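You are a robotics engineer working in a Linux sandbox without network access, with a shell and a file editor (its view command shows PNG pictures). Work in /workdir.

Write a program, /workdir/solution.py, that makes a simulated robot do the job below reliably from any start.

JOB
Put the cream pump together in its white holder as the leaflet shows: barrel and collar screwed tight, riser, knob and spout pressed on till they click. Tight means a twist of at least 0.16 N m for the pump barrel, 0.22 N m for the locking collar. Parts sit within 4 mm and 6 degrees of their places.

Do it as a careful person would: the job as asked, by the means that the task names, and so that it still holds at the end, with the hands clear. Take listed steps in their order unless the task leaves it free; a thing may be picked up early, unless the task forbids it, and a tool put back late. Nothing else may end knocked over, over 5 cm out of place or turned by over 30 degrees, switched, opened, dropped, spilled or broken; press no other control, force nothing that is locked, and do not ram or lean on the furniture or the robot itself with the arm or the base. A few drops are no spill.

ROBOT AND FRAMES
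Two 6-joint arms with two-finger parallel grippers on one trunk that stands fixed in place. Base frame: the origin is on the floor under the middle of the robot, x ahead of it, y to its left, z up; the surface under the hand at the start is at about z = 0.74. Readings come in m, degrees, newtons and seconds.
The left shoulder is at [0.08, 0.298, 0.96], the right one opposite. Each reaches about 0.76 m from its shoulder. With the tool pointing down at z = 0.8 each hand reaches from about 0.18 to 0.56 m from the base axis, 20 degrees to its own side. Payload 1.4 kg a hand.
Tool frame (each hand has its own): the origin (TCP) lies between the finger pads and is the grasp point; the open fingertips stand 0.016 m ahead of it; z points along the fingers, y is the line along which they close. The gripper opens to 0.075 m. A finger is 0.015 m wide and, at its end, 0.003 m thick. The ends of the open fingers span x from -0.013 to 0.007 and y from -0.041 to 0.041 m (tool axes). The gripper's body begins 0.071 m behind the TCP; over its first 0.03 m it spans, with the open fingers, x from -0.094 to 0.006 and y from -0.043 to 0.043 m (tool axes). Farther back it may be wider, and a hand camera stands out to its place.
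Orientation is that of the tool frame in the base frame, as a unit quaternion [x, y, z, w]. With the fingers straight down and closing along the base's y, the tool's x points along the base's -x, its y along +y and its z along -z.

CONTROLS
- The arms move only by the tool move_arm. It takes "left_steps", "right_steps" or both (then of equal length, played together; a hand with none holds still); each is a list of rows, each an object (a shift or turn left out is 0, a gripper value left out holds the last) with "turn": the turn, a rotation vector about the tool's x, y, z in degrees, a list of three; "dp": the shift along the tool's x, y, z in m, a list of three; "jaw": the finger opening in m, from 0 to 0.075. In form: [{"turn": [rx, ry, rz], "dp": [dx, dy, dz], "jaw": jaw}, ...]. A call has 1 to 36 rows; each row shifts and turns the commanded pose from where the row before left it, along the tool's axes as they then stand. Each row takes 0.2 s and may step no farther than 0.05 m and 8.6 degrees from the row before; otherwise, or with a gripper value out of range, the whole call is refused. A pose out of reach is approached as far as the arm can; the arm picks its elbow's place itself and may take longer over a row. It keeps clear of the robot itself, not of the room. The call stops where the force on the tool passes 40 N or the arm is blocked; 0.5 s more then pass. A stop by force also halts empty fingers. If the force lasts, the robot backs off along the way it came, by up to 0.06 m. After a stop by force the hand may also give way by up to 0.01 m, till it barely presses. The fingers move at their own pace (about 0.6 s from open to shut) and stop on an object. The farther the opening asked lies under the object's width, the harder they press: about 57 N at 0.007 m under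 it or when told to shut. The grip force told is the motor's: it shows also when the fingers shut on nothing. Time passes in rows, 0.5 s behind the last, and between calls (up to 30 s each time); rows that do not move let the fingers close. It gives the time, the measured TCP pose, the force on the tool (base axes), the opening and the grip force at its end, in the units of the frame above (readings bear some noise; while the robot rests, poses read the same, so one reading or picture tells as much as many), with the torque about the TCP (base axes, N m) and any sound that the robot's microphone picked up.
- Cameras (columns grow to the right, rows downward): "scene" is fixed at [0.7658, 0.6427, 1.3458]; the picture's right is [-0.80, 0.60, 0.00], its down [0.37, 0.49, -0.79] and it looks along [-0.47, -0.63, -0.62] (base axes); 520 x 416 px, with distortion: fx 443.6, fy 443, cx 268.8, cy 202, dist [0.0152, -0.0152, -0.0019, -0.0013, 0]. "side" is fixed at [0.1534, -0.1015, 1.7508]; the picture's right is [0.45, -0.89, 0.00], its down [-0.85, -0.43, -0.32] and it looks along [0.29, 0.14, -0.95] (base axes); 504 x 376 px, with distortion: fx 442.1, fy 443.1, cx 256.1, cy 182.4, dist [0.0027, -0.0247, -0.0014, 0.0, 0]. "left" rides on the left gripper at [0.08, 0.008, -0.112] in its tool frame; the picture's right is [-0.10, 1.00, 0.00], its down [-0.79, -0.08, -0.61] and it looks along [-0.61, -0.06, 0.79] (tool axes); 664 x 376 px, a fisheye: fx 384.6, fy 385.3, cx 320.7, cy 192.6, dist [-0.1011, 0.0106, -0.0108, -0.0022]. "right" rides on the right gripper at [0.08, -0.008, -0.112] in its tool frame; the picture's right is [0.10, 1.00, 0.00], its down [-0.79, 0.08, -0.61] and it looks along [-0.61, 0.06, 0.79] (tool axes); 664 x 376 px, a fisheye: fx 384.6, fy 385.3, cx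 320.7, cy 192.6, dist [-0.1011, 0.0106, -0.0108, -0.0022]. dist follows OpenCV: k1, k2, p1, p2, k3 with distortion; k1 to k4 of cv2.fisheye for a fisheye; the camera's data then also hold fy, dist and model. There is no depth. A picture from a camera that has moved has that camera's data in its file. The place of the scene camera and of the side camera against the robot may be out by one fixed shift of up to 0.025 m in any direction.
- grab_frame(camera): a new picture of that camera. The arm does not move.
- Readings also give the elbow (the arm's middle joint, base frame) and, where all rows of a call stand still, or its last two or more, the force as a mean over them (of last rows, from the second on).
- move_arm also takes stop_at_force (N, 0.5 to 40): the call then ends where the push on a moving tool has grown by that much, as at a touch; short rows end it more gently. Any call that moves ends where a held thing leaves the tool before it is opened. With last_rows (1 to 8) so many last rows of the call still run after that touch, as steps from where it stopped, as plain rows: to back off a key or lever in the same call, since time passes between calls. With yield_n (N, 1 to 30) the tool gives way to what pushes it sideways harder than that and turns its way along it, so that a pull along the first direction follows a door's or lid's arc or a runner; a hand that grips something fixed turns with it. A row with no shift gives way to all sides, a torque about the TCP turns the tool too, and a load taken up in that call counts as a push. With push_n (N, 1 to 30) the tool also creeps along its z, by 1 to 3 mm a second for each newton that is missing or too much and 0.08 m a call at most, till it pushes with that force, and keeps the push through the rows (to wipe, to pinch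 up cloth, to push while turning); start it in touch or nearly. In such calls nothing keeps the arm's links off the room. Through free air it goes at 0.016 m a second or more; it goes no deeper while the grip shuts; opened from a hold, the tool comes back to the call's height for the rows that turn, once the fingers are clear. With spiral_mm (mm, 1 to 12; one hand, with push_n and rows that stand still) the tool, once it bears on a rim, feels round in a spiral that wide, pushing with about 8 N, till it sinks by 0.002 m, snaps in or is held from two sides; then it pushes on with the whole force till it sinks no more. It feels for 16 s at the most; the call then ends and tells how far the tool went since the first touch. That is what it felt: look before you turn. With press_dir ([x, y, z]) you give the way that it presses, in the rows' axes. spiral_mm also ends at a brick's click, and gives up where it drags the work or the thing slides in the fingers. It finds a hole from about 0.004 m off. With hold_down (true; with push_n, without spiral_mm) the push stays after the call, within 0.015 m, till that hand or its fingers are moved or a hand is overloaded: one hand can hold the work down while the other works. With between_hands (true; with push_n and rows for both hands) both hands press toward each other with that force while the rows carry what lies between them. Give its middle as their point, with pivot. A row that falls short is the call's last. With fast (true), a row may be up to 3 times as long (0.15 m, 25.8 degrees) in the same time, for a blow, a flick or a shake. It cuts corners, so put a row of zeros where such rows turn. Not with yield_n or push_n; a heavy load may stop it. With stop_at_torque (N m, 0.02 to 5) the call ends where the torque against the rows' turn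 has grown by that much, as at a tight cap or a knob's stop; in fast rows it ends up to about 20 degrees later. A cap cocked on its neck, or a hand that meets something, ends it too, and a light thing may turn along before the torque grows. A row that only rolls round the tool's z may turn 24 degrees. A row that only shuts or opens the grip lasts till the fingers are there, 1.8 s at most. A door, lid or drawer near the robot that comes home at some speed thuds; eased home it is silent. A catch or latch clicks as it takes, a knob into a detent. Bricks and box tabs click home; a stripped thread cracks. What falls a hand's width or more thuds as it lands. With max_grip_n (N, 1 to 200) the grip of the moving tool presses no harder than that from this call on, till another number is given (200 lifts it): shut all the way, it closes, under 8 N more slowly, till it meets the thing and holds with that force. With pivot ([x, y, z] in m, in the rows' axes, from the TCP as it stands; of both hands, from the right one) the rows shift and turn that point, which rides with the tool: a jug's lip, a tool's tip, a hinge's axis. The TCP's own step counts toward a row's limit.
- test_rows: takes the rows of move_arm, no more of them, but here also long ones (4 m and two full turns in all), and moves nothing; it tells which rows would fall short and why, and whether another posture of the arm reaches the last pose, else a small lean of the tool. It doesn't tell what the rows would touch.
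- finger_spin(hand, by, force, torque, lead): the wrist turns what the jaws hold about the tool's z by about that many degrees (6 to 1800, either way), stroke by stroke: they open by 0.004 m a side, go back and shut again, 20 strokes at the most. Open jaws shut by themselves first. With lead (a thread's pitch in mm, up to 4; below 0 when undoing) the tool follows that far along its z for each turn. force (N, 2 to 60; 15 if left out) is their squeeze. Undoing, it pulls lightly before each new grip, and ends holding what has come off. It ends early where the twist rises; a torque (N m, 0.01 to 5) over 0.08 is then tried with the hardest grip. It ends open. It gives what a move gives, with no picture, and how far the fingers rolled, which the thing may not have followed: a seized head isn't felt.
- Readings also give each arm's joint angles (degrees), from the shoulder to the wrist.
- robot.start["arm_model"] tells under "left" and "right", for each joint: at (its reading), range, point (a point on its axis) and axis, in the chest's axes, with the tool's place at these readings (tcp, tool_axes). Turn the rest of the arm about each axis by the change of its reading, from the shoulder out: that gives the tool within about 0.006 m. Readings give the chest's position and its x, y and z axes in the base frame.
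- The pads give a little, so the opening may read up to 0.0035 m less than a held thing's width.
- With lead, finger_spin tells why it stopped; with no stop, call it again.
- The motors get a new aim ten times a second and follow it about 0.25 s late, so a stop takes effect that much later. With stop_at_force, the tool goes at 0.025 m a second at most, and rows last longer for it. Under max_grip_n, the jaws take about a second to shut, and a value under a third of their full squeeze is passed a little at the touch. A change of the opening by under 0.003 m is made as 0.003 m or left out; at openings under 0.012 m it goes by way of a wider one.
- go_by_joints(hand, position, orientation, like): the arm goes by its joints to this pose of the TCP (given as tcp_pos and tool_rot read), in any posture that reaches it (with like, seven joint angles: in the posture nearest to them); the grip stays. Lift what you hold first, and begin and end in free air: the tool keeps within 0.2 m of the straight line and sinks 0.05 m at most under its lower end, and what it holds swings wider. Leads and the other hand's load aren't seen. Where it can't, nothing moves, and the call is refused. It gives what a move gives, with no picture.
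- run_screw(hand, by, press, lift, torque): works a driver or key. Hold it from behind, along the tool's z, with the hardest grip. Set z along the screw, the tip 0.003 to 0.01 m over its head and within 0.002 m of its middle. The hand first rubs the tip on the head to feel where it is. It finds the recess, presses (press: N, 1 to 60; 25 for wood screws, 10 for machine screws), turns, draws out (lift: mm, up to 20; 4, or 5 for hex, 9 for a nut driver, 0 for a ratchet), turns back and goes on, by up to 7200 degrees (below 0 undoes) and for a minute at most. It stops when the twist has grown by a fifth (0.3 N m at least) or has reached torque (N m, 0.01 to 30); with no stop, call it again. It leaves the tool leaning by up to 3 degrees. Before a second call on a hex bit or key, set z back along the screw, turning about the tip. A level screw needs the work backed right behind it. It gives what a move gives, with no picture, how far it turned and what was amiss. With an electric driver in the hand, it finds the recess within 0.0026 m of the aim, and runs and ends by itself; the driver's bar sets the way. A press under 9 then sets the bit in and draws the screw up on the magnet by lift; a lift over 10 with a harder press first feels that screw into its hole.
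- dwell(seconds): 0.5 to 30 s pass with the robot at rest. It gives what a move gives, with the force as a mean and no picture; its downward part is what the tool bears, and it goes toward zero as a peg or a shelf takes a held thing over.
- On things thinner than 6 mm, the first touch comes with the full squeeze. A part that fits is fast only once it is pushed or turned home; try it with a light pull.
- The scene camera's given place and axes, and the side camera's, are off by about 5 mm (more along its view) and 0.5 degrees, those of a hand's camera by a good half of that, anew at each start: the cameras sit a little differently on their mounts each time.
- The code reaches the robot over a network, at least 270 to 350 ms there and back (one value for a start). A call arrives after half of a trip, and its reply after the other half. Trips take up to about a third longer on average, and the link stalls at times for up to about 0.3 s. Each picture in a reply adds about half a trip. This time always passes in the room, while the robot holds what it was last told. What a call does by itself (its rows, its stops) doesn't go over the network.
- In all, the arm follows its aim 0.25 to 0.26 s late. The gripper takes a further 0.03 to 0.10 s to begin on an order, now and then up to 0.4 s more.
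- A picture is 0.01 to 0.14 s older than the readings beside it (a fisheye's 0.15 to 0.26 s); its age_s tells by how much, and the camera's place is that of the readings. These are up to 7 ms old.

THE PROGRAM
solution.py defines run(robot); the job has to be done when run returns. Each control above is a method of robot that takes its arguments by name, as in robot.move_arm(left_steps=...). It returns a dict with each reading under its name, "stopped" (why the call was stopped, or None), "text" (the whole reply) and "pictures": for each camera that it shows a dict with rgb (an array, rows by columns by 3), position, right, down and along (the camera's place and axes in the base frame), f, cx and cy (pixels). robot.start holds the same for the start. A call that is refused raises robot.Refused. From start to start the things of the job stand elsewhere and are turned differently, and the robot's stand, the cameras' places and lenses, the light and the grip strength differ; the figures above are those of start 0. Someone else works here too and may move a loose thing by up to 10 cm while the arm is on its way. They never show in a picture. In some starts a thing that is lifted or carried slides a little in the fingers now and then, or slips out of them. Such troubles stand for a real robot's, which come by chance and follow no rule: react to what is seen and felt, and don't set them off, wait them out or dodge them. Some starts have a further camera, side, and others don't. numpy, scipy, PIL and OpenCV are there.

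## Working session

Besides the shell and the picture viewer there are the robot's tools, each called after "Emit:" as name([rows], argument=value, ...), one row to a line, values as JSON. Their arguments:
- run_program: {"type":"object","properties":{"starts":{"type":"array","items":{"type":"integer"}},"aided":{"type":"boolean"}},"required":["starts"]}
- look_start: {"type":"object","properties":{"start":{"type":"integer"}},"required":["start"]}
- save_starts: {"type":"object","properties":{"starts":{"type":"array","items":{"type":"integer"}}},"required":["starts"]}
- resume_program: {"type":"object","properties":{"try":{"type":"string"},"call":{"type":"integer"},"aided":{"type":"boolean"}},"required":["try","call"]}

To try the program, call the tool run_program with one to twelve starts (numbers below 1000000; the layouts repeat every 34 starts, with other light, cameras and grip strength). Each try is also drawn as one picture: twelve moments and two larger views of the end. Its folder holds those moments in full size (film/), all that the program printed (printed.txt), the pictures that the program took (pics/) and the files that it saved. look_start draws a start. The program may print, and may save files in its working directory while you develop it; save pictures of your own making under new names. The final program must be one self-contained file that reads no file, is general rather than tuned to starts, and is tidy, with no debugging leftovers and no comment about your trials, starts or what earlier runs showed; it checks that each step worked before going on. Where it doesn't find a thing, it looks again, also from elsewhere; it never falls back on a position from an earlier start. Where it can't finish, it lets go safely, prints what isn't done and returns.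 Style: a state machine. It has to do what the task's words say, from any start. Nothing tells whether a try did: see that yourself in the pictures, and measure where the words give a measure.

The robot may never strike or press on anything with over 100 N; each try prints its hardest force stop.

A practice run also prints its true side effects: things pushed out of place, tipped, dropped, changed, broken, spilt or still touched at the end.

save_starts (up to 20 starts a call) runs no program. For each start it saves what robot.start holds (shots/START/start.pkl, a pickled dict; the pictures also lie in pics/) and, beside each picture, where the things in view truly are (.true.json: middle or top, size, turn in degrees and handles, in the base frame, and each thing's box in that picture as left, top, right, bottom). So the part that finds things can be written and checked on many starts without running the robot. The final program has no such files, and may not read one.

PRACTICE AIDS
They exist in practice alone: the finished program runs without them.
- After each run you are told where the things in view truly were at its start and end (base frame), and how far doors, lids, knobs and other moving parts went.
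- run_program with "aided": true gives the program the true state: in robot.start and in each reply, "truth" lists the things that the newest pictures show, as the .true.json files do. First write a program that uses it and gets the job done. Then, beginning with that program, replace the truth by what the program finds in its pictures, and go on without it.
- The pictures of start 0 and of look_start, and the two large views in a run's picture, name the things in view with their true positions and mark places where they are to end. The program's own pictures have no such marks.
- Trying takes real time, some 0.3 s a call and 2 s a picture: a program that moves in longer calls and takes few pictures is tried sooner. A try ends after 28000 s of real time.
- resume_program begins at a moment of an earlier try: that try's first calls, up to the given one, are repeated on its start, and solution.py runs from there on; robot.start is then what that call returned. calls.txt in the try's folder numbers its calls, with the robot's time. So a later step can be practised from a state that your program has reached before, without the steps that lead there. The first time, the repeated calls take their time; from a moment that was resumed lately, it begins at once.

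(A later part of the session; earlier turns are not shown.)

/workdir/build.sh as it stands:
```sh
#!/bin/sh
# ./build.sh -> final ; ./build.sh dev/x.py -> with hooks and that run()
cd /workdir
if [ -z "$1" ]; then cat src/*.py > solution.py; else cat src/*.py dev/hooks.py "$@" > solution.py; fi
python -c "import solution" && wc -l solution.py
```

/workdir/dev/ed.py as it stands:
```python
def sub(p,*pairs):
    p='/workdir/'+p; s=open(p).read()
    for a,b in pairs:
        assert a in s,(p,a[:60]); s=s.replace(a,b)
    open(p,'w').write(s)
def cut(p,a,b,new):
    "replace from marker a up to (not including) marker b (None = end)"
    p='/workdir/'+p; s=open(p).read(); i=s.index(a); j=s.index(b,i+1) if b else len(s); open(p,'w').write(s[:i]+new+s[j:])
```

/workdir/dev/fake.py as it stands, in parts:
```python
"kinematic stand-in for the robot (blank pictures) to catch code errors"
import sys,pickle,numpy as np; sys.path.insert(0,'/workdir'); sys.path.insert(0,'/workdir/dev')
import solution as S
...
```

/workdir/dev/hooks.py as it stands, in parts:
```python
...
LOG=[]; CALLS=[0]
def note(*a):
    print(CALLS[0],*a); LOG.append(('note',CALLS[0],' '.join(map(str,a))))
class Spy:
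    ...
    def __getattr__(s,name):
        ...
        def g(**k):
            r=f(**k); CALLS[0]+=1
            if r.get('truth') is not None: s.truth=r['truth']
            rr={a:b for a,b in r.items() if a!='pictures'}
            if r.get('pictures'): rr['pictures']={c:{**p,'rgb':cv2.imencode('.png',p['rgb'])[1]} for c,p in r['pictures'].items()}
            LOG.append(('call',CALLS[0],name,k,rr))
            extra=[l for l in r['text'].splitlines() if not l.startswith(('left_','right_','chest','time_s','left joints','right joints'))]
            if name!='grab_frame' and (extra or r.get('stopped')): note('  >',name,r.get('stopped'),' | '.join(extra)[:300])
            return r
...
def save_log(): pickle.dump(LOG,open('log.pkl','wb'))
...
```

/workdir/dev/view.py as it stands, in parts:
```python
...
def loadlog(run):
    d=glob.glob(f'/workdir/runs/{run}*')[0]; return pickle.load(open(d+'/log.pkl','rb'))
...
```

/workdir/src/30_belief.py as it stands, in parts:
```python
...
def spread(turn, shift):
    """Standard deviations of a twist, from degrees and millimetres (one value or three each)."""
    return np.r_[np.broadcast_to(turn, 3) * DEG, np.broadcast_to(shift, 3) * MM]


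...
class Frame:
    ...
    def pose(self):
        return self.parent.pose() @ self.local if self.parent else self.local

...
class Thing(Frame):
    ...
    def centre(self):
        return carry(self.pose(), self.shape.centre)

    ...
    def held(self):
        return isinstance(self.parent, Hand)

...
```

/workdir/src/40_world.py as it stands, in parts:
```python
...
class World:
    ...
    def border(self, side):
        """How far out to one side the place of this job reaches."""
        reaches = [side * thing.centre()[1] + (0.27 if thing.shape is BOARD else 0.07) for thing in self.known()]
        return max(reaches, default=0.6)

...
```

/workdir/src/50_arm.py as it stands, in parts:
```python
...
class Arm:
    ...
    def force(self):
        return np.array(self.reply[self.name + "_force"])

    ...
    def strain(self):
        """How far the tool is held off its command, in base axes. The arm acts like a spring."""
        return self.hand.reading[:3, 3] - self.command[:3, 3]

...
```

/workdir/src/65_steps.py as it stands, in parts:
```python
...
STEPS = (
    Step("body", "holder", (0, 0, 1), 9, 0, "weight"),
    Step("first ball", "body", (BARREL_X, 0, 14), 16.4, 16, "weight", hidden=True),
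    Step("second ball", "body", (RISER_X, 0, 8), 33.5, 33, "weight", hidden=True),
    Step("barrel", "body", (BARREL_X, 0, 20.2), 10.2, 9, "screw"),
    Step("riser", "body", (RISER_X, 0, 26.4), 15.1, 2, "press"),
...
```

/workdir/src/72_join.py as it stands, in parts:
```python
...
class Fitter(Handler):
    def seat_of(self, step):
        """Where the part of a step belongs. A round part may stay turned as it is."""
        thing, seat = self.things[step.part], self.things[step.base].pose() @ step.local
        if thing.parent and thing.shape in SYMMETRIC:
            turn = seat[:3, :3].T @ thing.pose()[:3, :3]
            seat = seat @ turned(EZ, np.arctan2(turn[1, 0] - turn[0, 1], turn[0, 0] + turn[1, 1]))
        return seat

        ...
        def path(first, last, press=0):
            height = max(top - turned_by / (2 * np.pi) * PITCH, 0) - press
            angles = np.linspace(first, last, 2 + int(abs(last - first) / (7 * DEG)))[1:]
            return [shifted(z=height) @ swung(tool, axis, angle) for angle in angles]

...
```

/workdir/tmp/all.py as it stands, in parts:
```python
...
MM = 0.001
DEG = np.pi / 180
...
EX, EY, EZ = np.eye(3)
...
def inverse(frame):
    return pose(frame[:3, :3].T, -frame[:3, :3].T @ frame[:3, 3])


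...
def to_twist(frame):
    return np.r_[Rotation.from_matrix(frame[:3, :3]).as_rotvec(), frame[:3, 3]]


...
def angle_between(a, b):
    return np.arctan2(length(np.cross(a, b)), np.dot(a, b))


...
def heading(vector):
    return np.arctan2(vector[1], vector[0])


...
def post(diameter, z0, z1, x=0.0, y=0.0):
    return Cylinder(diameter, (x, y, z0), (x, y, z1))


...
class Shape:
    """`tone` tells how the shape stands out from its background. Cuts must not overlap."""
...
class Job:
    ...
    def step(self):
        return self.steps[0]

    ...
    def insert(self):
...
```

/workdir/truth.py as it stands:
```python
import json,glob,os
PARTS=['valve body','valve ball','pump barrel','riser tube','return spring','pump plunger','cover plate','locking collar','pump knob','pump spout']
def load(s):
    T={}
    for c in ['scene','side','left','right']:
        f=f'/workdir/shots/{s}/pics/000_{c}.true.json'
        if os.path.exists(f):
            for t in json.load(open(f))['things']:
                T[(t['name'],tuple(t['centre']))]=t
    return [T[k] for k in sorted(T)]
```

View /workdir/tmp/a.png

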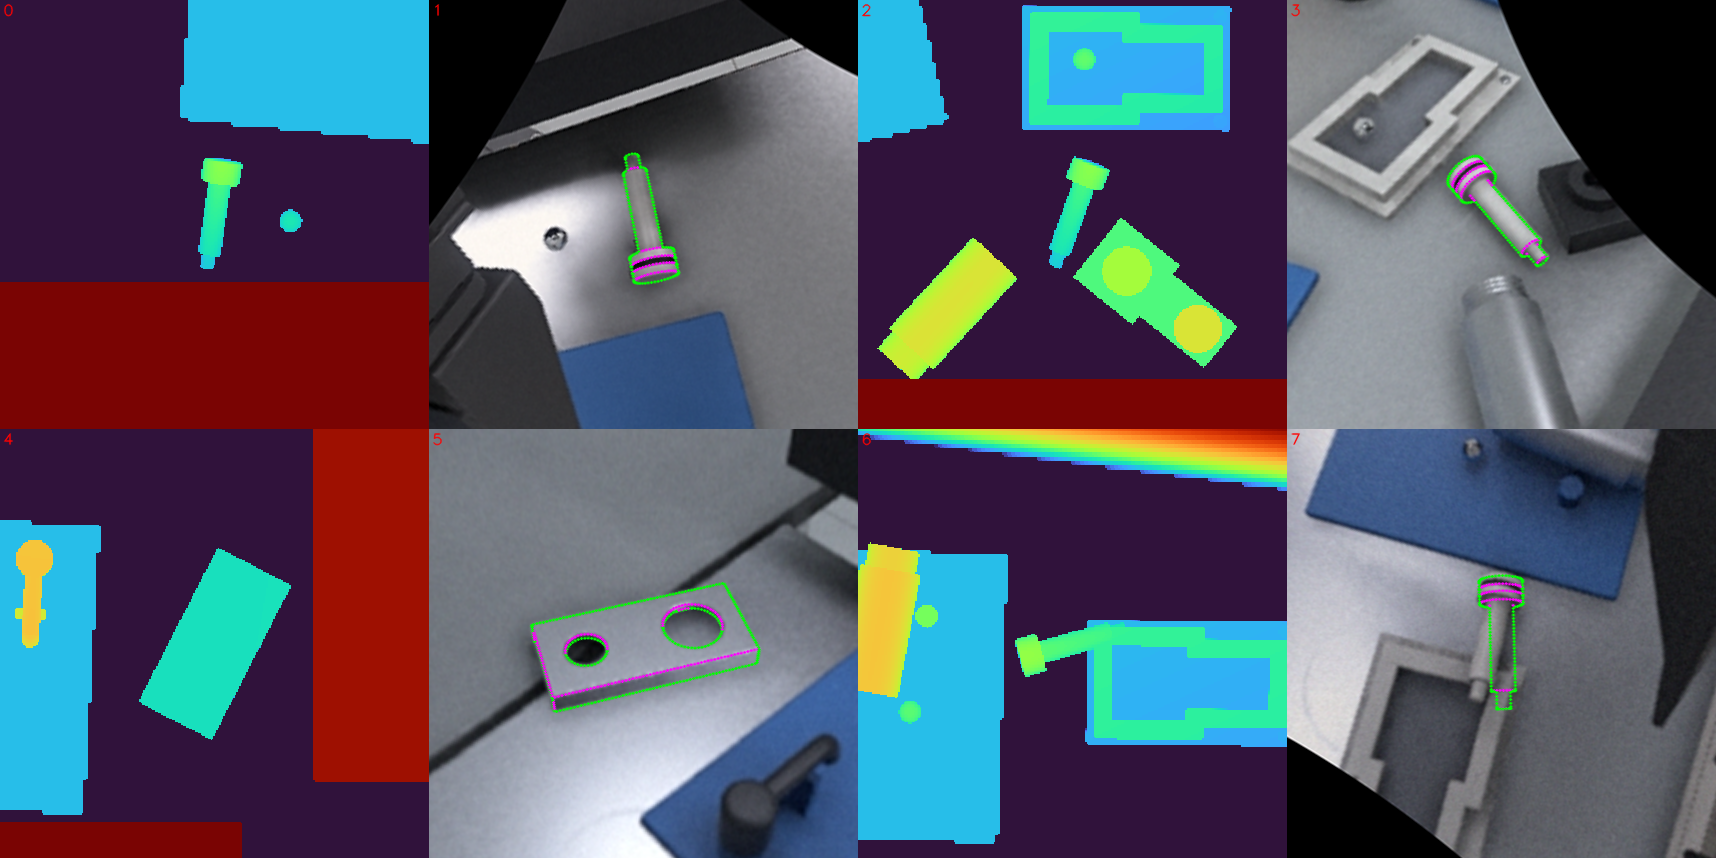

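```bash
cd /workdir && cat > dev/log.py <<'EOF'
# ---- dev logging wrapper ----
import functools
def rel(a,b): return (to_twist(inverse(a)@b)/spread(1,1)).round(1)
VERBOSE=False
def note(*a):
    LOG.append(('note',CALLS[0],' '.join(map(str,a))))
_print=print
def print(*a):
    note('PRINT',*a); _print(CALLS[0],*a)
def wrap(cls,name,pre=None,post=None):
    f=getattr(cls,name)
    @functools.wraps(f)
    def g(self,*a,**k):
        if pre: pre(self,*a,**k)
        r=f(self,*a,**k)
        if post: post(r,self,*a,**k)
        return r
    setattr(cls,name,g)
def tilt(t): return angle_between(t[:3,2],-EZ)/DEG
def where(t): p=t.pose(); return '%s %s t%.0f y%.0f'%(t.name,(t.centre()*1e3).round(),angle_between(p[:3,2],EZ)/DEG,heading(p[:3,0])/DEG) if t.known else t.name+' UNKNOWN'
class Pk(pickle.Pickler):
    def persistent_id(s,o):
        if isinstance(o,Spy): return 'ROBOT'
        if isinstance(o,type) and o.__name__=='Refused': return 'REFUSED'
        if isinstance(o,(Shape,Step)) or (isinstance(o,type) and o.__module__==Shape.__module__):
            for k,v in globals().items():
                if v is o: return k
            for i,v in enumerate(STEPS):
                if v is o: return 'STEPS[%d]'%i
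        return None
def freeze(job,state):
    import io
    for a in job.fitter.arms.values(): a.reply={k:v for k,v in a.reply.items() if k!='pictures'}
    b=io.BytesIO(); Pk(b).dump(job); LOG.append(('snap',CALLS[0],state,b.getvalue()))
def thaw(data,robot):
    import io
    class U(pickle.Unpickler):
        def persistent_load(s,k): return robot if k=='ROBOT' else robot.Refused if k=='REFUSED' else eval(k)
        def find_class(s,m,n): return globals()[n] if n in globals() and not m.startswith(('numpy','builtins')) else super().find_class(m,n)
    return U(io.BytesIO(data)).load()
def state_pre(name):
    def pre(job):
        note('==',name,job.step.part if job.steps else '','t=%.0f cpu=%.0f'%(max(a.reply.get('time_s',0) for a in job.fitter.arms.values()),time.process_time()))
        if name in ('plan','insert','fasten','check','survey','recover'): freeze(job,name)
    return pre
for _n,_f in list(vars(Job).items()):
    if callable(_f) and _n not in ('__init__','run','free_hands') and _f.__code__.co_argcount==1: wrap(Job,_n,state_pre(_n))
def plan_post(r,job):
    c=job.carry
    if c: note('  plan',where(job.thing),'|',c.hand.name,'cost %.1f'%c.cost,'at',c.grasp.point*1e3,'tilt %.0f>%.0f'%(tilt(job.thing.pose()@c.grasp.tool),tilt(c.goal@c.grasp.tool)),'seat' if c.to_seat else ('to',(c.goal[:3,3]*1e3).round(),c.goal[2,2].round(1)))
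wrap(Job,'plan',None,plan_post)
wrap(Handler,'survey',None,lambda r,s,*a,**k:[note('    ',where(t)) for t in s.things.values()])
def learn_post(r,w,view,*things):
    note('    look',view.hand.name[0],*['%s %.2f/%.0f'%(t.name,f.share,f.expected) for t,f in zip(things,r)],rel(things[0].pose(),things[-1].pose()) if len(things)>1 else rel(np.eye(4),things[0].local) if things and things[0].held() else where(things[0]) if things else '')
wrap(World,'learn',None,learn_post)
wrap(Handler,'sees',None,lambda r,*a,**k: r or note('    NOT SEEN'))
def arm_state(arm): return 'strain %s F %s gap %.1f'%((arm.strain()/MM).round(1),arm.force().round(),arm.hand.gap*1e3)
def seat_state(s,arm,step): return '%s %s'%(rel(s.seat_of(step),s.things[step.part].pose()),arm_state(arm))
for _n in ('offer','lower','feel','peck','screw','press','measure'):
    wrap(Fitter,_n,(lambda n:lambda s,arm,step,*a,**k:note('  >',n,seat_state(s,arm,step)) if n in ('feel','peck') else None)(_n),(lambda n:lambda r,s,arm,step,*a,**k:note('  <',n,r,seat_state(s,arm,step)))(_n))
wrap(Handler,'grip',None,lambda r,s,arm,thing,grasp:note('  < grip',arm_state(arm),'off',rel(inverse(grasp.tool),thing.local)))
wrap(Handler,'watch',None,lambda r,s,arm,*a,**k:note('  < watch',arm.name,r))
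wrap(Arm,'torque_about',None,lambda r,arm,p:LOG.append(('torque',CALLS[0],r)))
RESUME=None
def run(robot):
    robot=Spy(robot)
    try:
        if RESUME:
            L=pickle.load(open(f'/workdir/runs/{RESUME[0]}/log.pkl','rb')); e=[e for e in L if e[0]=='snap' and e[1]==RESUME[1] and e[2]==RESUME[2]][0]
            job=thaw(e[3],robot); CALLS[0]=RESUME[1]; del L
            job.start=getattr(job,RESUME[2])
        else: job=Job(robot)
        job.run()
    except BaseException: print(traceback.format_exc()[-900:])
    save_log(); open('notes.txt','w').write(''.join('%d %s\n'%e[1:] for e in LOG if e[0]=='note'))
EOF
python - <<'EOF'
import sys; sys.path.insert(0,'/workdir/dev')
from ed import *
sub('dev/hooks.py',("    print(CALLS[0],*a); LOG.append","    LOG.append"),("cv2.imencode('.png',p['rgb'])[1]","cv2.imencode('.jpg',p['rgb'],[cv2.IMWRITE_JPEG_QUALITY,98,cv2.IMWRITE_JPEG_SAMPLING_FACTOR,cv2.IMWRITE_JPEG_SAMPLING_FACTOR_444])[1]"),
 ("            LOG.append(('call'","            rr.pop('text',0); rr.pop('truth',0); LOG.append(('call'"))
sub('src/40_world.py',("else 0.07)","else 0.13)"))
EOF
./build.sh dev/log.py && cd dev && timeout 500 python fake.py 0 2>&1 | tail -20; df -h /workdir | tail -1; du -sh /workdir/runs
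```

```text
2439 solution.py
78 Setback: the holder is not to be seen.
150 Setback: the holder is not to be seen.
222 Setback: the holder is not to be seen.
294 Setback: the holder is not to be seen.
365 Setback: the holder is not to be seen.
437 Setback: the holder is not to be seen.
509 Setback: the holder is not to be seen.
581 Setback: the holder is not to be seen.
652 Setback: the holder is not to be seen.
652 Not done: body, first ball, second ball, barrel, riser, spring, plunger, cover, collar, knob, spout
/dev/vda        252G  2.8G   79G   4% /
857M	/workdir/runs
```

Emit:
run_program(starts=[0,1,2,3,4,6])

```text
start 0: the program ran to its end; ended at 1494 s after 740 calls; force stops 0; side effects: none; picture: runs/031_start0/film.png
truly, at the start (base frame, m): valve body middle [0.329, 0.316, 0.767], turned -8.0 degrees; valve ball middle [0.53, 0.302, 0.755], turned 159.0 degrees; valve ball middle [0.406, 0.387, 0.747], turned 130.0 degrees; return spring middle [0.296, 0.065, 0.767], turned -22.0 degrees; pump plunger middle [0.62, 0.127, 0.777], turned 12.0 degrees; cover plate middle [0.347, -0.291, 0.754], turned 133.0 degrees; pump barrel middle [0.465, 0.327, 0.798], turned -75.0 degrees; riser tube middle [0.452, -0.24, 0.808], turned -81.0 degrees; locking collar middle [0.6, 0.008, 0.75], turned -3.0 degrees; pump knob middle [0.596, -0.149, 0.752], turned 122.0 degrees; pump spout middle [0.465, -0.313, 0.779], turned -81.0 degrees; drying board middle [0.448, 0.245, 0.752], turned -90.0 degrees; drying board middle [0.403, -0.248, 0.76], turned -81.0 degrees; red plug middle [0.384, 0.558, 0.747], turned -90.0 degrees; green plug middle [0.3, 0.558, 0.747], turned -90.0 degrees; yellow price ticket middle [0.45, -0.729,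 0.77], turned -90.0 degrees
truly, at the end (base frame, m): valve body middle [0.489, 0.002, 0.768], turned -90.0 degrees; valve ball middle [0.489, -0.034, 0.763], turned 34.0 degrees; valve ball middle [0.489, 0.031, 0.769], turned -75.0 degrees; return spring middle [0.488, 0.032, 0.805], turned 62.0 degrees; pump plunger middle [0.488, 0.031, 0.87], turned -5.0 degrees; cover plate middle [0.489, 0.002, 0.849], turned -90.0 degrees; pump barrel middle [0.488, 0.031, 0.819], turned -123.0 degrees; riser tube middle [0.489, -0.033, 0.835], turned -76.0 degrees; locking collar middle [0.6, 0.008, 0.75], turned -3.0 degrees; pump knob middle [0.596, -0.149, 0.752], turned 122.0 degrees; pump spout middle [0.465, -0.313, 0.779], turned -81.0 degrees; drying board middle [0.403, -0.248, 0.76], turned -81.0 degrees; drying board middle [0.448, 0.245, 0.752], turned -90.0 degrees; green plug middle [0.3, 0.558, 0.747], turned -90.0 degrees; red plug middle [0.384, 0.558, 0.747], turned -90.0 degrees; blue plug middle [0.342, 0.628, 0.747], turned -90.0 degrees
72 The body is in place.
94 The first ball is in place.
128 The second ball is in place.
258 The barrel is in place.
305 The riser is in place.
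339 The spring is in place.
381 The plunger is in place.
451 The cover is in place.
451 Setback: no way to bring the collar.
488 Setback: no way to bring the collar.
524 Setback: no way to bring the collar.
560 Setback: no way to bring the collar.
596 Setback: no way to bring the collar.
632 Setback: no way to bring the collar.
668 Setback: no way to bring the collar.
704 Setback: no way to bring the collar.
740 Setback: no way to bring the collar.
740 Not done: collar, knob, spout

start 1: the program ran to its end; ended at 2017 s after 957 calls; force stops 1, the hardest at 44 N; side effects: none; picture: runs/031_start1/film.png
truly, at the start (base frame, m): valve body middle [0.315, 0.19, 0.766], turned -165.0 degrees; valve ball middle [0.352, 0.359, 0.755], turned -92.0 degrees; valve ball middle [0.297, 0.274, 0.747], turned -29.0 degrees; return spring middle [0.452, 0.234, 0.775], turned 152.0 degrees; pump plunger middle [0.657, 0.212, 0.777], turned 141.0 degrees; cover plate middle [0.358, -0.433, 0.751], turned -155.0 degrees; pump barrel middle [0.347, -0.005, 0.76], turned -97.0 degrees; riser tube middle [0.476, -0.263, 0.808], turned -87.0 degrees; locking collar middle [0.389, -0.105, 0.75], turned 9.0 degrees; pump knob middle [0.437, -0.177, 0.76], turned -9.0 degrees; pump spout middle [0.48, -0.338, 0.779], turned -87.0 degrees; drying board middle [0.441, 0.262, 0.752], turned -88.0 degrees; drying board middle [0.426, -0.266, 0.76], turned -87.0 degrees; yellow price ticket middle [0.45, -0.729, 0.77], turned -90.0 degrees; green price ticket middle [0.45, -0.792, 0.77], turned -90.0 degrees; lane divider middle [0.548, -0.729, 0.769], turned -90.0 degrees
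truly, at the end (base frame, m): valve body middle [0.542, 0.002, 0.775], turned -157.0 degrees; valve ball middle [0.569, 0.013, 0.767], turned -161.0 degrees; return spring middle [0.452, 0.234, 0.775], turned 152.0 degrees; pump plunger middle [0.657, 0.212, 0.777], turned 141.0 degrees; cover plate middle [0.358, -0.433, 0.751], turned -155.0 degrees; pump barrel middle [0.581, 0.018, 0.815], turned 39.0 degrees; riser tube middle [0.476, -0.263, 0.808], turned -87.0 degrees; locking collar middle [0.389, -0.105, 0.75], turned 9.0 degrees; pump knob middle [0.437, -0.177, 0.76], turned -9.0 degrees; pump spout middle [0.48, -0.338, 0.779], turned -87.0 degrees; drying board middle [0.441, 0.262, 0.752], turned -88.0 degrees; drying board middle [0.426, -0.266, 0.76], turned -87.0 degrees; green plug middle [0.3, 0.558, 0.747], turned -90.0 degrees; red plug middle [0.384, 0.558, 0.747], turned -90.0 degrees; blue plug middle [0.342, 0.628, 0.747], turned -90.0 degrees; yellow plug middle [0.426, 0.628, 0.747], turned -90.0 degrees
84 The body is in place.
113 The first ball is in place.
140 The second ball is in place.
286 Setback: the barrel is not on its seat.
480 Setback: the barrel is not on its seat.
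630 Setback: the barrel slipped out of the fingers.
672 Setback: the barrel is not where it was.
712 Setback: the left hand met something.
786 Setback: the barrel is not to be seen.
826 Setback: the barrel is not where it was.
912 Setback: missed the barrel.
956 Setback: no room to grip the barrel.
957 Not done: barrel, riser, spring, plunger, cover, collar, knob, spout

start 2: the program ran to its end; ended at 1859 s after 815 calls; force stops 5, the hardest at 58 N; side effects: none; picture: runs/031_start2/film.png
truly, at the start (base frame, m): valve body middle [0.208, 0.12, 0.76], turned 82.0 degrees; valve ball middle [0.43, 0.278, 0.755], turned -12.0 degrees; valve ball middle [0.389, 0.223, 0.755], turned 179.0 degrees; return spring middle [0.275, -0.072, 0.767], turned 178.0 degrees; pump plunger middle [0.413, 0.052, 0.777], turned 55.0 degrees; cover plate middle [0.227, -0.223, 0.754], turned 83.0 degrees; pump barrel middle [0.253, 0.017, 0.76], turned 174.0 degrees; riser tube middle [0.342, -0.287, 0.808], turned -100.0 degrees; locking collar middle [0.57, -0.338, 0.75], turned 48.0 degrees; pump knob middle [0.463, -0.346, 0.752], turned 136.0 degrees; pump spout middle [0.329, -0.361, 0.779], turned -100.0 degrees; drying board middle [0.367, 0.232, 0.752], turned -100.0 degrees; drying board middle [0.292, -0.278, 0.76], turned -100.0 degrees; leaflet middle [0.633, -0.014, 0.873], turned -80.0 degrees; yellow price ticket middle [0.35, -0.779, 0.77], turned -90.0 degrees; lane divider middle [0.448, -0.779, 0.769], turned -90.0 degrees
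truly, at the end (base frame, m): valve body middle [0.358, -0.017, 0.778], turned 171.0 degrees; valve ball middle [0.324, -0.011, 0.778], turned 51.0 degrees; return spring middle [0.275, -0.072, 0.767], turned 178.0 degrees; pump plunger middle [0.431, 0.053, 0.777], turned 59.0 degrees; cover plate middle [0.227, -0.223, 0.754], turned 83.0 degrees; pump barrel middle [0.395, -0.022, 0.823], turned 81.0 degrees; riser tube middle [0.342, -0.287, 0.808], turned -100.0 degrees; locking collar middle [0.57, -0.338, 0.75], turned 48.0 degrees; pump knob middle [0.463, -0.346, 0.752], turned 136.0 degrees; pump spout middle [0.329, -0.361, 0.779], turned -100.0 degrees; drying board middle [0.292, -0.278, 0.76], turned -100.0 degrees; drying board middle [0.367, 0.232, 0.752], turned -100.0 degrees; red plug middle [0.284, 0.508, 0.747], turned -90.0 degrees; green plug middle [0.2, 0.508, 0.747], turned -90.0 degrees; yellow plug middle [0.326, 0.578, 0.747], turned -90.0 degrees; blue plug middle [0.242, 0.578, 0.747], turned -90.0 degrees
67 The body is in place.
94 The first ball is in place.
123 The second ball is in place.
301 Setback: the barrel is not on its seat.
422 Setback: the barrel is not on its seat.
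510 Setback: the barrel slipped out of the fingers.
551 Setback: the left hand met something.
624 Setback: the barrel is not to be seen.
699 Setback: the left hand met something.
737 Setback: the left arm was stopped.
776 Setback: the left hand met something.
814 Setback: the left arm was stopped.
815 Not done: barrel, riser, spring, plunger, cover, collar, knob, spout

start 3: the program ran to its end; ended at 1683 s after 824 calls; force stops 1, the hardest at 40 N; side effects: none; picture: runs/031_start3/film.png
truly, at the start (base frame, m): valve body middle [0.698, 0.368, 0.76], turned 70.0 degrees; valve ball middle [0.507, 0.213, 0.755], turned 92.0 degrees; valve ball middle [0.451, 0.115, 0.764], turned 22.0 degrees; return spring middle [0.602, 0.351, 0.767], turned -8.0 degrees; pump plunger middle [0.296, 0.294, 0.777], turned -149.0 degrees; cover plate middle [0.469, -0.379, 0.746], turned 24.0 degrees; pump barrel middle [0.548, 0.136, 0.76], turned -115.0 degrees; riser tube middle [0.438, -0.18, 0.808], turned -89.0 degrees; locking collar middle [0.355, 0.105, 0.75], turned 91.0 degrees; pump knob middle [0.567, -0.027, 0.752], turned 143.0 degrees; pump spout middle [0.439, -0.255, 0.779], turned -89.0 degrees; drying board middle [0.448, 0.295, 0.752], turned -90.0 degrees; drying board middle [0.388, -0.18, 0.76], turned -89.0 degrees; yellow price ticket middle [0.45, -0.679, 0.77], turned -90.0 degrees; green plug middle [0.3, 0.608, 0.747], turned -90.0 degrees; red plug middle [0.384, 0.608, 0.747], turned -90.0 degrees
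truly, at the end (base frame, m): valve body middle [0.488, 0.051, 0.768], turned -90.0 degrees; valve ball middle [0.488, 0.08, 0.769], turned -141.0 degrees; valve ball middle [0.488, 0.015, 0.763], turned -31.0 degrees; return spring middle [0.489, 0.079, 0.805], turned -41.0 degrees; pump plunger middle [0.489, 0.079, 0.87], turned 112.0 degrees; cover plate middle [0.489, 0.051, 0.849], turned -90.0 degrees; pump barrel middle [0.488, 0.08, 0.819], turned 91.0 degrees; riser tube middle [0.488, 0.016, 0.835], turned -102.0 degrees; locking collar middle [0.355, 0.105, 0.75], turned 91.0 degrees; pump knob middle [0.567, -0.027, 0.752], turned 143.0 degrees; pump spout middle [0.439, -0.255, 0.779], turned -89.0 degrees; drying board middle [0.448, 0.295, 0.752], turned -90.0 degrees; drying board middle [0.388, -0.18, 0.76], turned -89.0 degrees; green plug middle [0.3, 0.608, 0.747], turned -90.0 degrees; red plug middle [0.384, 0.608, 0.747], turned -90.0 degrees; blue plug middle [0.342, 0.678, 0.747], turned -90.0 degrees
109 The body is in place.
131 The first ball is in place.
159 The second ball is in place.
321 The barrel is in place.
380 The riser is in place.
418 The spring is in place.
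460 The plunger is in place.
535 The cover is in place.
535 Setback: no way to bring the collar.
572 Setback: no way to bring the collar.
608 Setback: no way to bring the collar.
644 Setback: no way to bring the collar.
680 Setback: no way to bring the collar.
716 Setback: no way to bring the collar.
752 Setback: no way to bring the collar.
788 Setback: no way to bring the collar.
824 Setback: no way to bring the collar.
824 Not done: collar, knob, spout

start 4: the program ran to its end; ended at 3009 s after 1643 calls; force stops 0; side effects: none; picture: runs/031_start4/film.png
truly, at the start (base frame, m): valve body middle [0.459, 0.206, 0.765], turned -61.0 degrees; valve ball middle [0.35, 0.054, 0.747], turned 155.0 degrees; valve ball middle [0.518, 0.042, 0.747], turned -41.0 degrees; return spring middle [0.506, -0.085, 0.767], turned 45.0 degrees; pump plunger middle [0.47, -0.006, 0.777], turned -44.0 degrees; cover plate middle [0.242, -0.267, 0.754], turned -33.0 degrees; pump barrel middle [0.48, 0.106, 0.763], turned 30.0 degrees; riser tube middle [0.398, -0.3, 0.808], turned -90.0 degrees; locking collar middle [0.499, -0.194, 0.75], turned 63.0 degrees; pump knob middle [0.208, -0.375, 0.752], turned 44.0 degrees; pump spout middle [0.399, -0.375, 0.779], turned -90.0 degrees; drying board middle [0.334, 0.188, 0.752], turned -84.0 degrees; drying board middle [0.348, -0.3, 0.76], turned -90.0 degrees; leaflet middle [0.69, -0.083, 0.873], turned -79.0 degrees; red plug middle [0.284, 0.508, 0.747], turned -90.0 degrees; green plug middle [0.2, 0.508, 0.747], turned -90.0 degrees
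truly, at the end (base frame, m): valve body middle [0.388, -0.048, 0.768], turned -90.0 degrees; valve ball middle [0.389, -0.019, 0.769], turned -137.0 degrees; valve ball middle [0.389, -0.084, 0.763], turned -83.0 degrees; return spring middle [0.388, -0.02, 0.805], turned 50.0 degrees; pump plunger middle [0.389, -0.02, 0.87], turned -77.0 degrees; cover plate middle [0.388, -0.05, 0.851], turned -90.0 degrees; pump barrel middle [0.388, -0.019, 0.819], turned -73.0 degrees; riser tube middle [0.388, -0.083, 0.835], turned -60.0 degrees; locking collar middle [0.388, -0.019, 0.867], turned 158.0 degrees; pump knob middle [0.389, -0.02, 0.91], turned 168.0 degrees; pump spout middle [0.407, -0.404, 0.757], turned 35.0 degrees; drying board middle [0.349, -0.299, 0.76], turned -90.0 degrees; drying board middle [0.334, 0.188, 0.752], turned -84.0 degrees; red plug middle [0.284, 0.508, 0.747], turned -90.0 degrees; green plug middle [0.2, 0.508, 0.747], turned -90.0 degrees; yellow plug middle [0.326, 0.578, 0.747], turned -90.0 degrees
69 The body is in place.
103 The first ball is in place.
129 The second ball is in place.
280 The barrel is in place.
315 The riser is in place.
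419 The spring is in place.
465 The plunger is in place.
697 Setback: the cover does not go in.
910 The cover is in place.
1110 The collar is in place.
1184 The knob is in place.
1285 Setback: out of the right arm's reach.
1340 Setback: the spout is not where it was.
1381 Setback: the spout is not where it was.
1423 Setback: the spout is not where it was.
1461 Setback: no way to bring the spout.
1535 Setback: no room to grip the spout.
1572 Setback: no way to bring the spout.
1607 Setback: no way to bring the spout.
1643 Setback: no way to bring the spout.
1643 Not done: spout

start 6: the program ran to its end; ended at 1832 s after 807 calls; force stops 4, the hardest at 49 N; side effects: none; picture: runs/031_start6/film.png
truly, at the start (base frame, m): valve body middle [0.373, 0.248, 0.768], turned 99.0 degrees; valve ball middle [0.517, -0.005, 0.747], turned 58.0 degrees; valve ball middle [0.453, 0.293, 0.747], turned 63.0 degrees; return spring middle [0.58, -0.1, 0.767], turned -95.0 degrees; pump plunger middle [0.549, 0.261, 0.777], turned 115.0 degrees; cover plate middle [0.55, -0.387, 0.746], turned 108.0 degrees; pump barrel middle [0.214, 0.044, 0.761], turned 17.0 degrees; riser tube middle [0.424, -0.325, 0.808], turned -97.0 degrees; locking collar middle [0.353, -0.323, 0.758], turned 39.0 degrees; pump knob middle [0.363, -0.49, 0.752], turned 65.0 degrees; pump spout middle [0.416, -0.4, 0.779], turned -97.0 degrees; green plug middle [0.25, 0.458, 0.747], turned -90.0 degrees; red plug middle [0.334, 0.458, 0.747], turned -90.0 degrees; blue plug middle [0.292, 0.528, 0.747], turned -90.0 degrees; yellow plug middle [0.376, 0.528, 0.747], turned -90.0 degrees; drying board middle [0.374, -0.319, 0.76], turned -97.0 degrees
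truly, at the end (base frame, m): valve body middle [0.438, -0.099, 0.768], turned -90.0 degrees; valve ball middle [0.437, -0.134, 0.763], turned 34.0 degrees; valve ball middle [0.437, -0.07, 0.769], turned 2.0 degrees; return spring middle [0.58, -0.1, 0.767], turned -95.0 degrees; pump plunger middle [0.549, 0.261, 0.777], turned 115.0 degrees; cover plate middle [0.55, -0.387, 0.746], turned 108.0 degrees; pump barrel middle [0.438, -0.07, 0.819], turned -42.0 degrees; riser tube middle [0.424, -0.325, 0.808], turned -97.0 degrees; locking collar middle [0.353, -0.323, 0.758], turned 39.0 degrees; pump knob middle [0.363, -0.49, 0.752], turned 65.0 degrees; pump spout middle [0.416, -0.4, 0.779], turned -97.0 degrees; drying board middle [0.374, -0.319, 0.76], turned -97.0 degrees; red plug middle [0.334, 0.458, 0.747], turned -90.0 degrees; green plug middle [0.25, 0.458, 0.747], turned -90.0 degrees; blue plug middle [0.292, 0.528, 0.747], turned -90.0 degrees; yellow plug middle [0.376, 0.528, 0.747], turned -90.0 degrees
120 Setback: the body does not go in.
237 The body is in place.
275 The first ball is in place.
309 The second ball is in place.
312 Setback: the left hand met something.
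519 Setback: the barrel is not on its seat.
558 Setback: the left arm was stopped.
598 Setback: the left arm was stopped.
639 Setback: the barrel is not where it was.
681 Setback: the left arm was stopped.
722 Setback: the barrel is not where it was.
764 Setback: the left arm was stopped.
806 Setback: the left hand met something.
807 Not done: barrel, riser, spring, plunger, cover, collar, knob, spout
```

```bash
cd /workdir
ls runs/031_start1 | head; du -sh runs/031_*; awk '$1>=140 && $1<=300' runs/031_start1/notes.txt | cut -c1-220
```

```text
calls.txt
film
film.png
log.pkl
notes.txt
pics
printed.txt
solution.py
106M	runs/031_start0
145M	runs/031_start1
121M	runs/031_start2
124M	runs/031_start3
164M	runs/031_start4
123M	runs/031_start6
140   < measure True [0. 0. 0. 0. 0. 0.] strain [0.1 0.3 0.4] F [-2.  0. -1.] gap 23.0
140 == advance second ball t=263 cpu=72
140 PRINT The second ball is in place.
140 == plan barrel t=263 cpu=72
140   plan barrel [349.  -5. 761.] t90 y-7 | left cost 4.9 at [ 0.  0. 70.] tilt 10>80 seat
140 == fetch barrel t=263 cpu=73
142     look l barrel 0.73/63 barrel [348.  -5. 761.] t90 y-7
144     look l barrel 0.70/79 barrel [348.  -5. 761.] t90 y-7
146     look l barrel 0.62/85 barrel [348.  -5. 761.] t90 y-7
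147   < grip strain [ 0.6  0.2 -0.1] F [ 0. -0.  3.] gap 40.5 off [ 0.3  0.  -0.6 -0.   0.2 -0.1]
149     look l barrel 0.61/79 [-75.7 -76.1  64.1  69.3  -0.3  17.3]
149 == insert barrel t=278 cpu=74
151     look l barrel 0.73/78 [-79.3 -79.8  61.4  68.2  -0.2  24.3]
152   < watch right True
153     look l body 0.00/0 barrel 0.72/78 [ -3.5  -3.1 104.4 -21.7  -1.9  50. ]
154     look r body 0.68/81 barrel 0.76/39 [ -3.1  -3.1 104.9 -25.7   0.9  47.4]
157     look l body 0.00/0 barrel 0.68/78 [ -0.5   0.1 105.1 -29.3  -0.2  34.1]
158     look r body 0.64/66 barrel 0.74/44 [ -0.4   0.2 105.  -29.8  -0.1  33.7]
161     look l body 0.17/4 barrel 0.67/78 [  0.1   0.1 105.  -29.8  -0.4  32.6]
162     look r body 0.67/63 barrel 0.75/44 [  0.1   0.2 105.  -30.1  -0.3  32.5]
166     look l body 0.00/0 barrel 0.69/78 [ -0.1   0.1 104.9 -29.6  -0.4  34.6]
167     look r body 0.64/67 barrel 0.74/43 [ -0.1   0.1 104.9 -29.3  -0.3  34.7]
167   < offer None [-0.   0.1 -0.  -0.2  0.3 14.5] strain [0.1 0.5 0.1] F [-2.  1. -1.] gap 40.5
169   < lower True [-0.3  0.2  0.   0.5 -1.5  8.7] strain [ 1.1 -0.6  2.7] F [-5.  2.  3.] gap 40.5
169 == fasten barrel t=306 cpu=77
282   < screw None [-1.6 -0.9  0.   5.1 -0.7  7.7] strain [2.3 1.9 5.4] F [-0. -4.  1.] gap 40.5
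282 == check barrel t=493 cpu=78
286     look l barrel 0.66/64 barrel [492.  32. 822.] t1 y14
286   < measure True [-0.3 -0.9 -0.   4.5  0.1  2.9] strain [-0.2  0.1 -0.2] F [ 1. -1. -3.] gap 51.5
286 PRINT Setback: the barrel is not on its seat.
286 == recover barrel t=497 cpu=78
286 == survey barrel t=497 cpu=78
```

View /workdir/runs/031_start1/film.png

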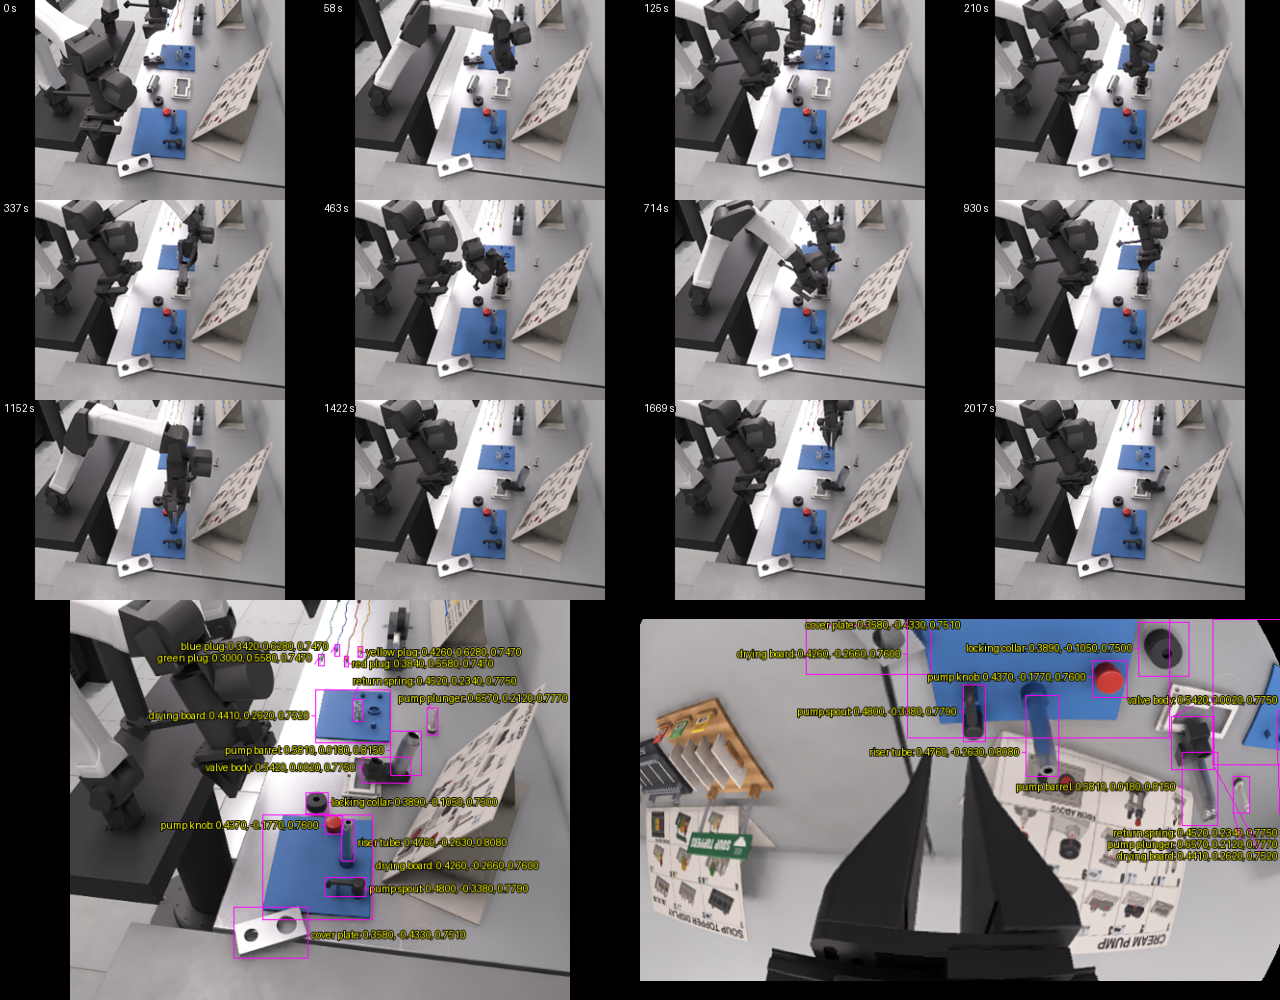

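```bash
cd /workdir/dev && cat > tq.py <<'EOF'
"tq.py RUN from to : torque trace"
from view import *
for run,a,b in [x.split(':') for x in sys.argv[1:]]:
    L=loadlog(run); C={e[1]:e for e in L if e[0]=='call'}; print(run); out=[]; last=None
    for e in L:
        if e[0]=='torque' and int(a)<=e[1]<=int(b):
            c=C[e[1]]; n='left' if 'left_steps' in c[3] else 'right'; r=c[4]
            out.append(('\n %d| '%e[1] if last!=e[1]-1 else '')+'%.2f/%.0f/%.0f'%(e[2],r[n+'_tcp_pos'][2]*1e3%100,r[n+'_force'][2])); last=e[1]
    print(' '.join(out))
EOF
python tq.py 031_start1:160:290 031_start2:130:301 031_start6:320:519 031_start0:130:258; for s in 0 2 3 4 6; do grep -E "plan barrel \[|< (screw|measure|lower)" ../runs/031_start$s/notes.txt | awk '/plan barrel/{f=4} f>0{print; f--}' | head -8| cut -c1-170; done; python view.py 031_start1 286,286p,167,167p barrel 0.2
```

```text
031_start1

 171| 0.13/60/2 
 178| 0.14/48/2 0.13/54/0 0.19/56/2 0.14/58/0 0.10/59/0 0.11/59/1 0.10/58/5 0.10/58/6 0.07/59/7 
 192| 0.12/45/1 0.06/50/1 0.12/53/-0 0.12/55/-3 0.11/55/4 0.06/55/2 0.14/54/2 0.11/55/5 0.02/56/2 
 207| 0.09/42/-1 0.16/47/0 0.09/50/-1 0.11/52/-2 0.07/53/-4 0.15/52/2 0.12/52/5 0.09/53/-0 0.09/54/0 
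 221| 0.13/43/0 0.11/48/-3 0.12/51/-4 0.15/52/-1 0.08/53/2 0.14/53/3 0.12/52/2 0.14/52/4 0.07/54/2 
 235| 0.08/43/0 0.08/47/1 0.12/50/-2 0.11/52/-0 0.11/53/0 0.11/52/4 0.10/51/2 0.04/52/3 0.08/53/4 
 250| 0.13/42/0 0.12/47/0 0.11/50/1 0.10/52/-1 0.10/53/0 0.08/52/4 0.11/51/4 0.11/52/4 0.06/53/4 
 263| 0.14/40/0 0.14/45/0 0.15/48/-2 0.09/50/-0 0.10/50/2 0.08/50/3 0.05/49/4 0.10/50/4 0.09/51/2 
 276| 0.10/40/3 0.17/44/1 0.40/47/2 0.38/48/-0 0.39/48/-1 0.43/48/0 0.77/48/1
031_start2

 184| 0.06/45/6 0.09/44/5 0.11/45/3 0.08/46/3 0.08/48/5 0.09/51/1 
 196| 0.04/50/4 0.11/46/4 0.10/44/6 0.06/42/9 0.12/42/6 0.13/43/4 0.18/43/6 0.10/45/7 0.08/46/6 0.06/50/4 
 210| 0.05/49/5 0.08/46/3 0.13/43/6 0.08/42/3 0.08/41/3 0.11/41/2 0.12/41/6 0.12/42/6 0.10/44/4 0.08/47/5 
 224| 0.10/47/5 0.10/43/5 0.06/41/3 0.12/40/3 0.13/39/6 0.17/38/5 0.10/39/5 0.09/40/4 0.09/42/3 0.03/45/7 
 239| 0.07/45/6 0.10/42/6 0.10/40/6 0.15/39/4 0.12/38/3 0.11/37/4 0.10/37/5 0.01/38/4 0.06/40/6 0.04/43/5 
 254| 0.08/44/4 0.08/40/4 0.12/38/3 0.11/37/4 0.11/36/3 0.05/36/2 0.10/36/3 0.09/37/3 0.07/39/4 0.09/42/5 
 269| 0.05/42/6 0.08/39/6 0.08/37/6 0.07/36/2 0.04/35/6 0.09/35/7 0.12/35/4 0.09/36/6 0.05/38/6 0.03/41/6 
 285| 0.09/40/4 0.24/37/2 0.31/37/2 0.29/36/3 0.30/36/0 0.34/35/4 0.31/35/3 0.26/34/6 0.20/34/2 0.06/34/2 0.06/34/1 0.28/34/2 0.69/34/-0
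031_start6

 409| 0.10/57/5 0.09/56/4 0.09/55/1 0.07/54/2 0.10/54/-0 
 420| 0.09/54/2 0.03/54/3 0.08/54/2 0.09/53/3 0.11/53/4 0.11/52/6 0.06/51/3 0.11/50/3 0.05/48/4 
 434| 0.06/52/1 0.06/52/1 0.11/51/2 0.10/51/4 0.11/51/1 0.12/49/3 0.14/48/1 0.06/47/2 0.10/46/1 
 447| 0.05/53/2 0.05/52/2 0.10/52/2 0.05/52/4 0.12/51/3 0.15/50/3 0.10/49/3 0.11/48/4 0.09/47/2 
 460| 0.08/51/2 0.04/50/4 0.12/50/2 0.14/50/3 0.10/50/2 0.10/49/4 0.09/47/5 0.07/46/4 0.05/45/1 
 473| 0.04/49/4 0.12/49/1 0.09/49/4 0.12/49/2 0.12/48/4 0.15/47/2 0.07/46/3 0.16/45/4 0.09/44/3 
 487| 0.06/45/0 0.08/45/2 0.12/44/2 0.07/44/2 0.15/44/-0 0.12/43/1 0.13/42/1 0.14/40/4 0.08/39/2 
 500| 0.04/47/4 0.11/47/2 0.08/46/4 0.12/46/4 0.13/46/1 0.07/45/4 0.11/44/3 0.27/43/2 0.21/43/2 0.24/42/4 0.28/42/5 0.31/42/2 0.34/42/3 0.36/42/4 0.41/42/3 0.60/42/4
031_start0

 161| 0.09/40/1 0.12/39/3 0.06/38/3 0.12/37/3 0.11/37/3 
 172| 0.10/33/5 0.09/33/2 0.11/34/6 0.08/34/5 0.11/34/5 0.10/34/6 0.11/34/4 0.14/34/3 0.15/33/2 0.09/33/5 0.08/31/3 0.13/31/2 0.12/32/6 
 189| 0.03/30/-0 0.09/30/3 0.08/31/5 0.10/30/1 0.10/31/1 0.08/31/3 0.11/31/5 0.10/30/1 0.10/30/1 0.08/30/2 0.13/29/-0 0.05/28/-1 0.15/28/2 
 207| 0.05/29/4 0.11/29/6 0.06/30/5 0.11/30/7 0.11/30/3 0.11/30/3 0.14/30/3 0.09/30/4 0.10/30/1 0.13/29/1 0.09/28/0 0.12/28/1 0.14/28/2 
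 224| 0.11/29/6 0.07/29/7 0.06/29/8 0.04/30/7 0.08/29/4 0.10/30/6 0.07/30/6 0.10/29/3 0.15/29/3 0.15/28/2 0.11/28/2 0.10/27/3 0.12/28/4 
 241| 0.13/27/7 0.09/27/5 0.07/28/7 0.13/28/8 0.11/28/7 0.14/28/7 0.08/28/4 0.10/28/8 0.12/27/5 0.10/26/5 0.42/26/4 0.37/26/3 0.39/26/3 0.61/26/5
128   plan barrel [467. 327. 800.] t1 y-72 | left cost 2.4 at [ 0.  0. 50.] tilt 21>20 seat
159   < lower True [-0.   0.2  0.  -1.   0.8  8.4] strain [1.4 0.5 2.4] F [0. 0. 1.] gap 39.6
254   < screw None [-0.1 -0.2 -0.  -0.5 -1.   0.8] strain [-0.5 -1.5  2. ] F [ 7. -4.  5.] gap 39.3
258   < measure True [-0.1  0.7 -0.  -1.2 -0.3  1.8] strain [ 0.1 -0.2 -0.7] F [ 0.  0. -2.] gap 50.4
123   plan barrel [256.  19. 761.] t90 y-96 | left cost 6.7 at [ 0.  0. 50.] tilt 20>20 ('to', array([338., 146., 768.]), np.float64(0.0))
145   plan barrel [342. 195. 770.] t90 y180 | left cost 3.6 at [ 0.  0. 70.] tilt 30>60 seat
182   < lower True [-0.4 -0.5  0.   0.7 -1.7  9.3] strain [ 1.  -0.1  3.2] F [-2.  2.  8.] gap 39.4
297   < screw None [-2.1  0.7  0.  -1.8 -8.8  1.2] strain [ 3.9 -0.   3.8] F [ 2. -5. -0.] gap 39.4
301   < measure True [-1.2 -1.3 -0.   2.6 -5.1  2.1] strain [ 0.1  0.3 -0.2] F [-1.  1. -3.] gap 50.2
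339   plan barrel [392. -18. 820.] t0 y-115 | right cost 1.7 at [ 0.  0. 70.] tilt 10>10 seat
374   < lower True [-0.   0.1 -0.   0.2  1.2  9. ] strain [ 1.  -0.4  3. ] F [0. 1. 0.] gap 40.2
418   < screw None [ 0.5 -0.4  0.   2.6  0.6  7.5] strain [ 1.5 -2.7  3.1] F [-5. -5.  4.] gap 40.3
159   plan barrel [554. 136. 762.] t91 y-115 | left cost 6.0 at [ 0.  0. 50.] tilt 41>50 ('to', array([422., 248., 748.]), np.float64(1.0))
183   plan barrel [424. 245. 800.] t1 y134 | left cost 2.1 at [ 0.  0. 50.] tilt 19>20 seat
222   < lower True [ 0.2 -0.1 -0.   0.5  1.   9.3] strain [-0.7  0.1  3.3] F [ 4. -2.  6.] gap 39.2
317   < screw None [ 0.6 -0.  -0.   1.8  0.4 -1. ] strain [-0.6 -0.1  3.7] F [-7.  0.  6.] gap 40.2
321   < measure True [-0.3 -0.5  0.   0.5  0.1  1.4] strain [-0.2 -0.1 -0.3] F [ 3. -1. -2.] gap 51.3
129   plan barrel [477. 107. 762.] t93 y39 | right cost 8.3 at [ 0.  0. 50.] tilt 45>50 ('to', array([318., 148., 748.]), np.float64(1.0))
155   plan barrel [317. 150. 799.] t1 y-139 | left cost 1.9 at [ 0.  0. 70.] tilt 11>10 seat
184   < lower True [-0.2  0.1 -0.   0.  -0.9  8.7] strain [-0.4  0.5  2.7] F [ 3. -2.  4.] gap 39.4
276   < screw None [-1.  -0.1 -0.   1.5 -3.7 -1.7] strain [-2.  -1.1  3.5] F [-8.  7.  1.] gap 40.1
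280   < measure True [-0.4  0.  -0.  -0.1 -0.4  1.2] strain [-0.5 -0.1 -0.3] F [-1.  2. -1.] gap 51.1
309   plan barrel [214.  44. 760.] t90 y-163 | left cost 7.4 at [ 0.  0. 50.] tilt 18>10 ('to', array([410., 140., 768.]), np.float64(0.0))
352   plan barrel [214.  44. 760.] t89 y-164 | left cost 7.5 at [ 0.  0. 50.] tilt 15>0 ('to', array([410., 140., 768.]), np.float64(0.0))
374   plan barrel [369. 112. 768.] t93 y-44 | left cost 3.7 at [ 0.  0. 70.] tilt 33>60 seat
407   < lower True [-0.1  0.1  0.  -1.1 -1.   9.5] strain [ 0.4 -1.   3.5] F [0. 0. 3.] gap 39.1
515   < screw None [-1.   0.2 -0.   1.3 -0.9 12.9] strain [-1.4 -1.8  4.8] F [-10.   3.   4.] gap 39.1
519   < measure True [-0.2 -0.3 -0.   1.2  0.4 16.9] strain [-0.1 -0.1 -0.6] F [ 0. -0. -2.] gap 50.2
557   plan barrel [515. 557. 760.] t90 y93 | left cost 7.4 at [ 0.  0. 50.] tilt 20>20 ('to', array([358., 243., 768.]), np.float64(0.0))
595   plan barrel [478. 476. 760.] t90 y-176 | left cost 6.6 at [ 0.  0. 70.] tilt 10>10 ('to', array([358., 243., 768.]), np.float64(0.0))
```

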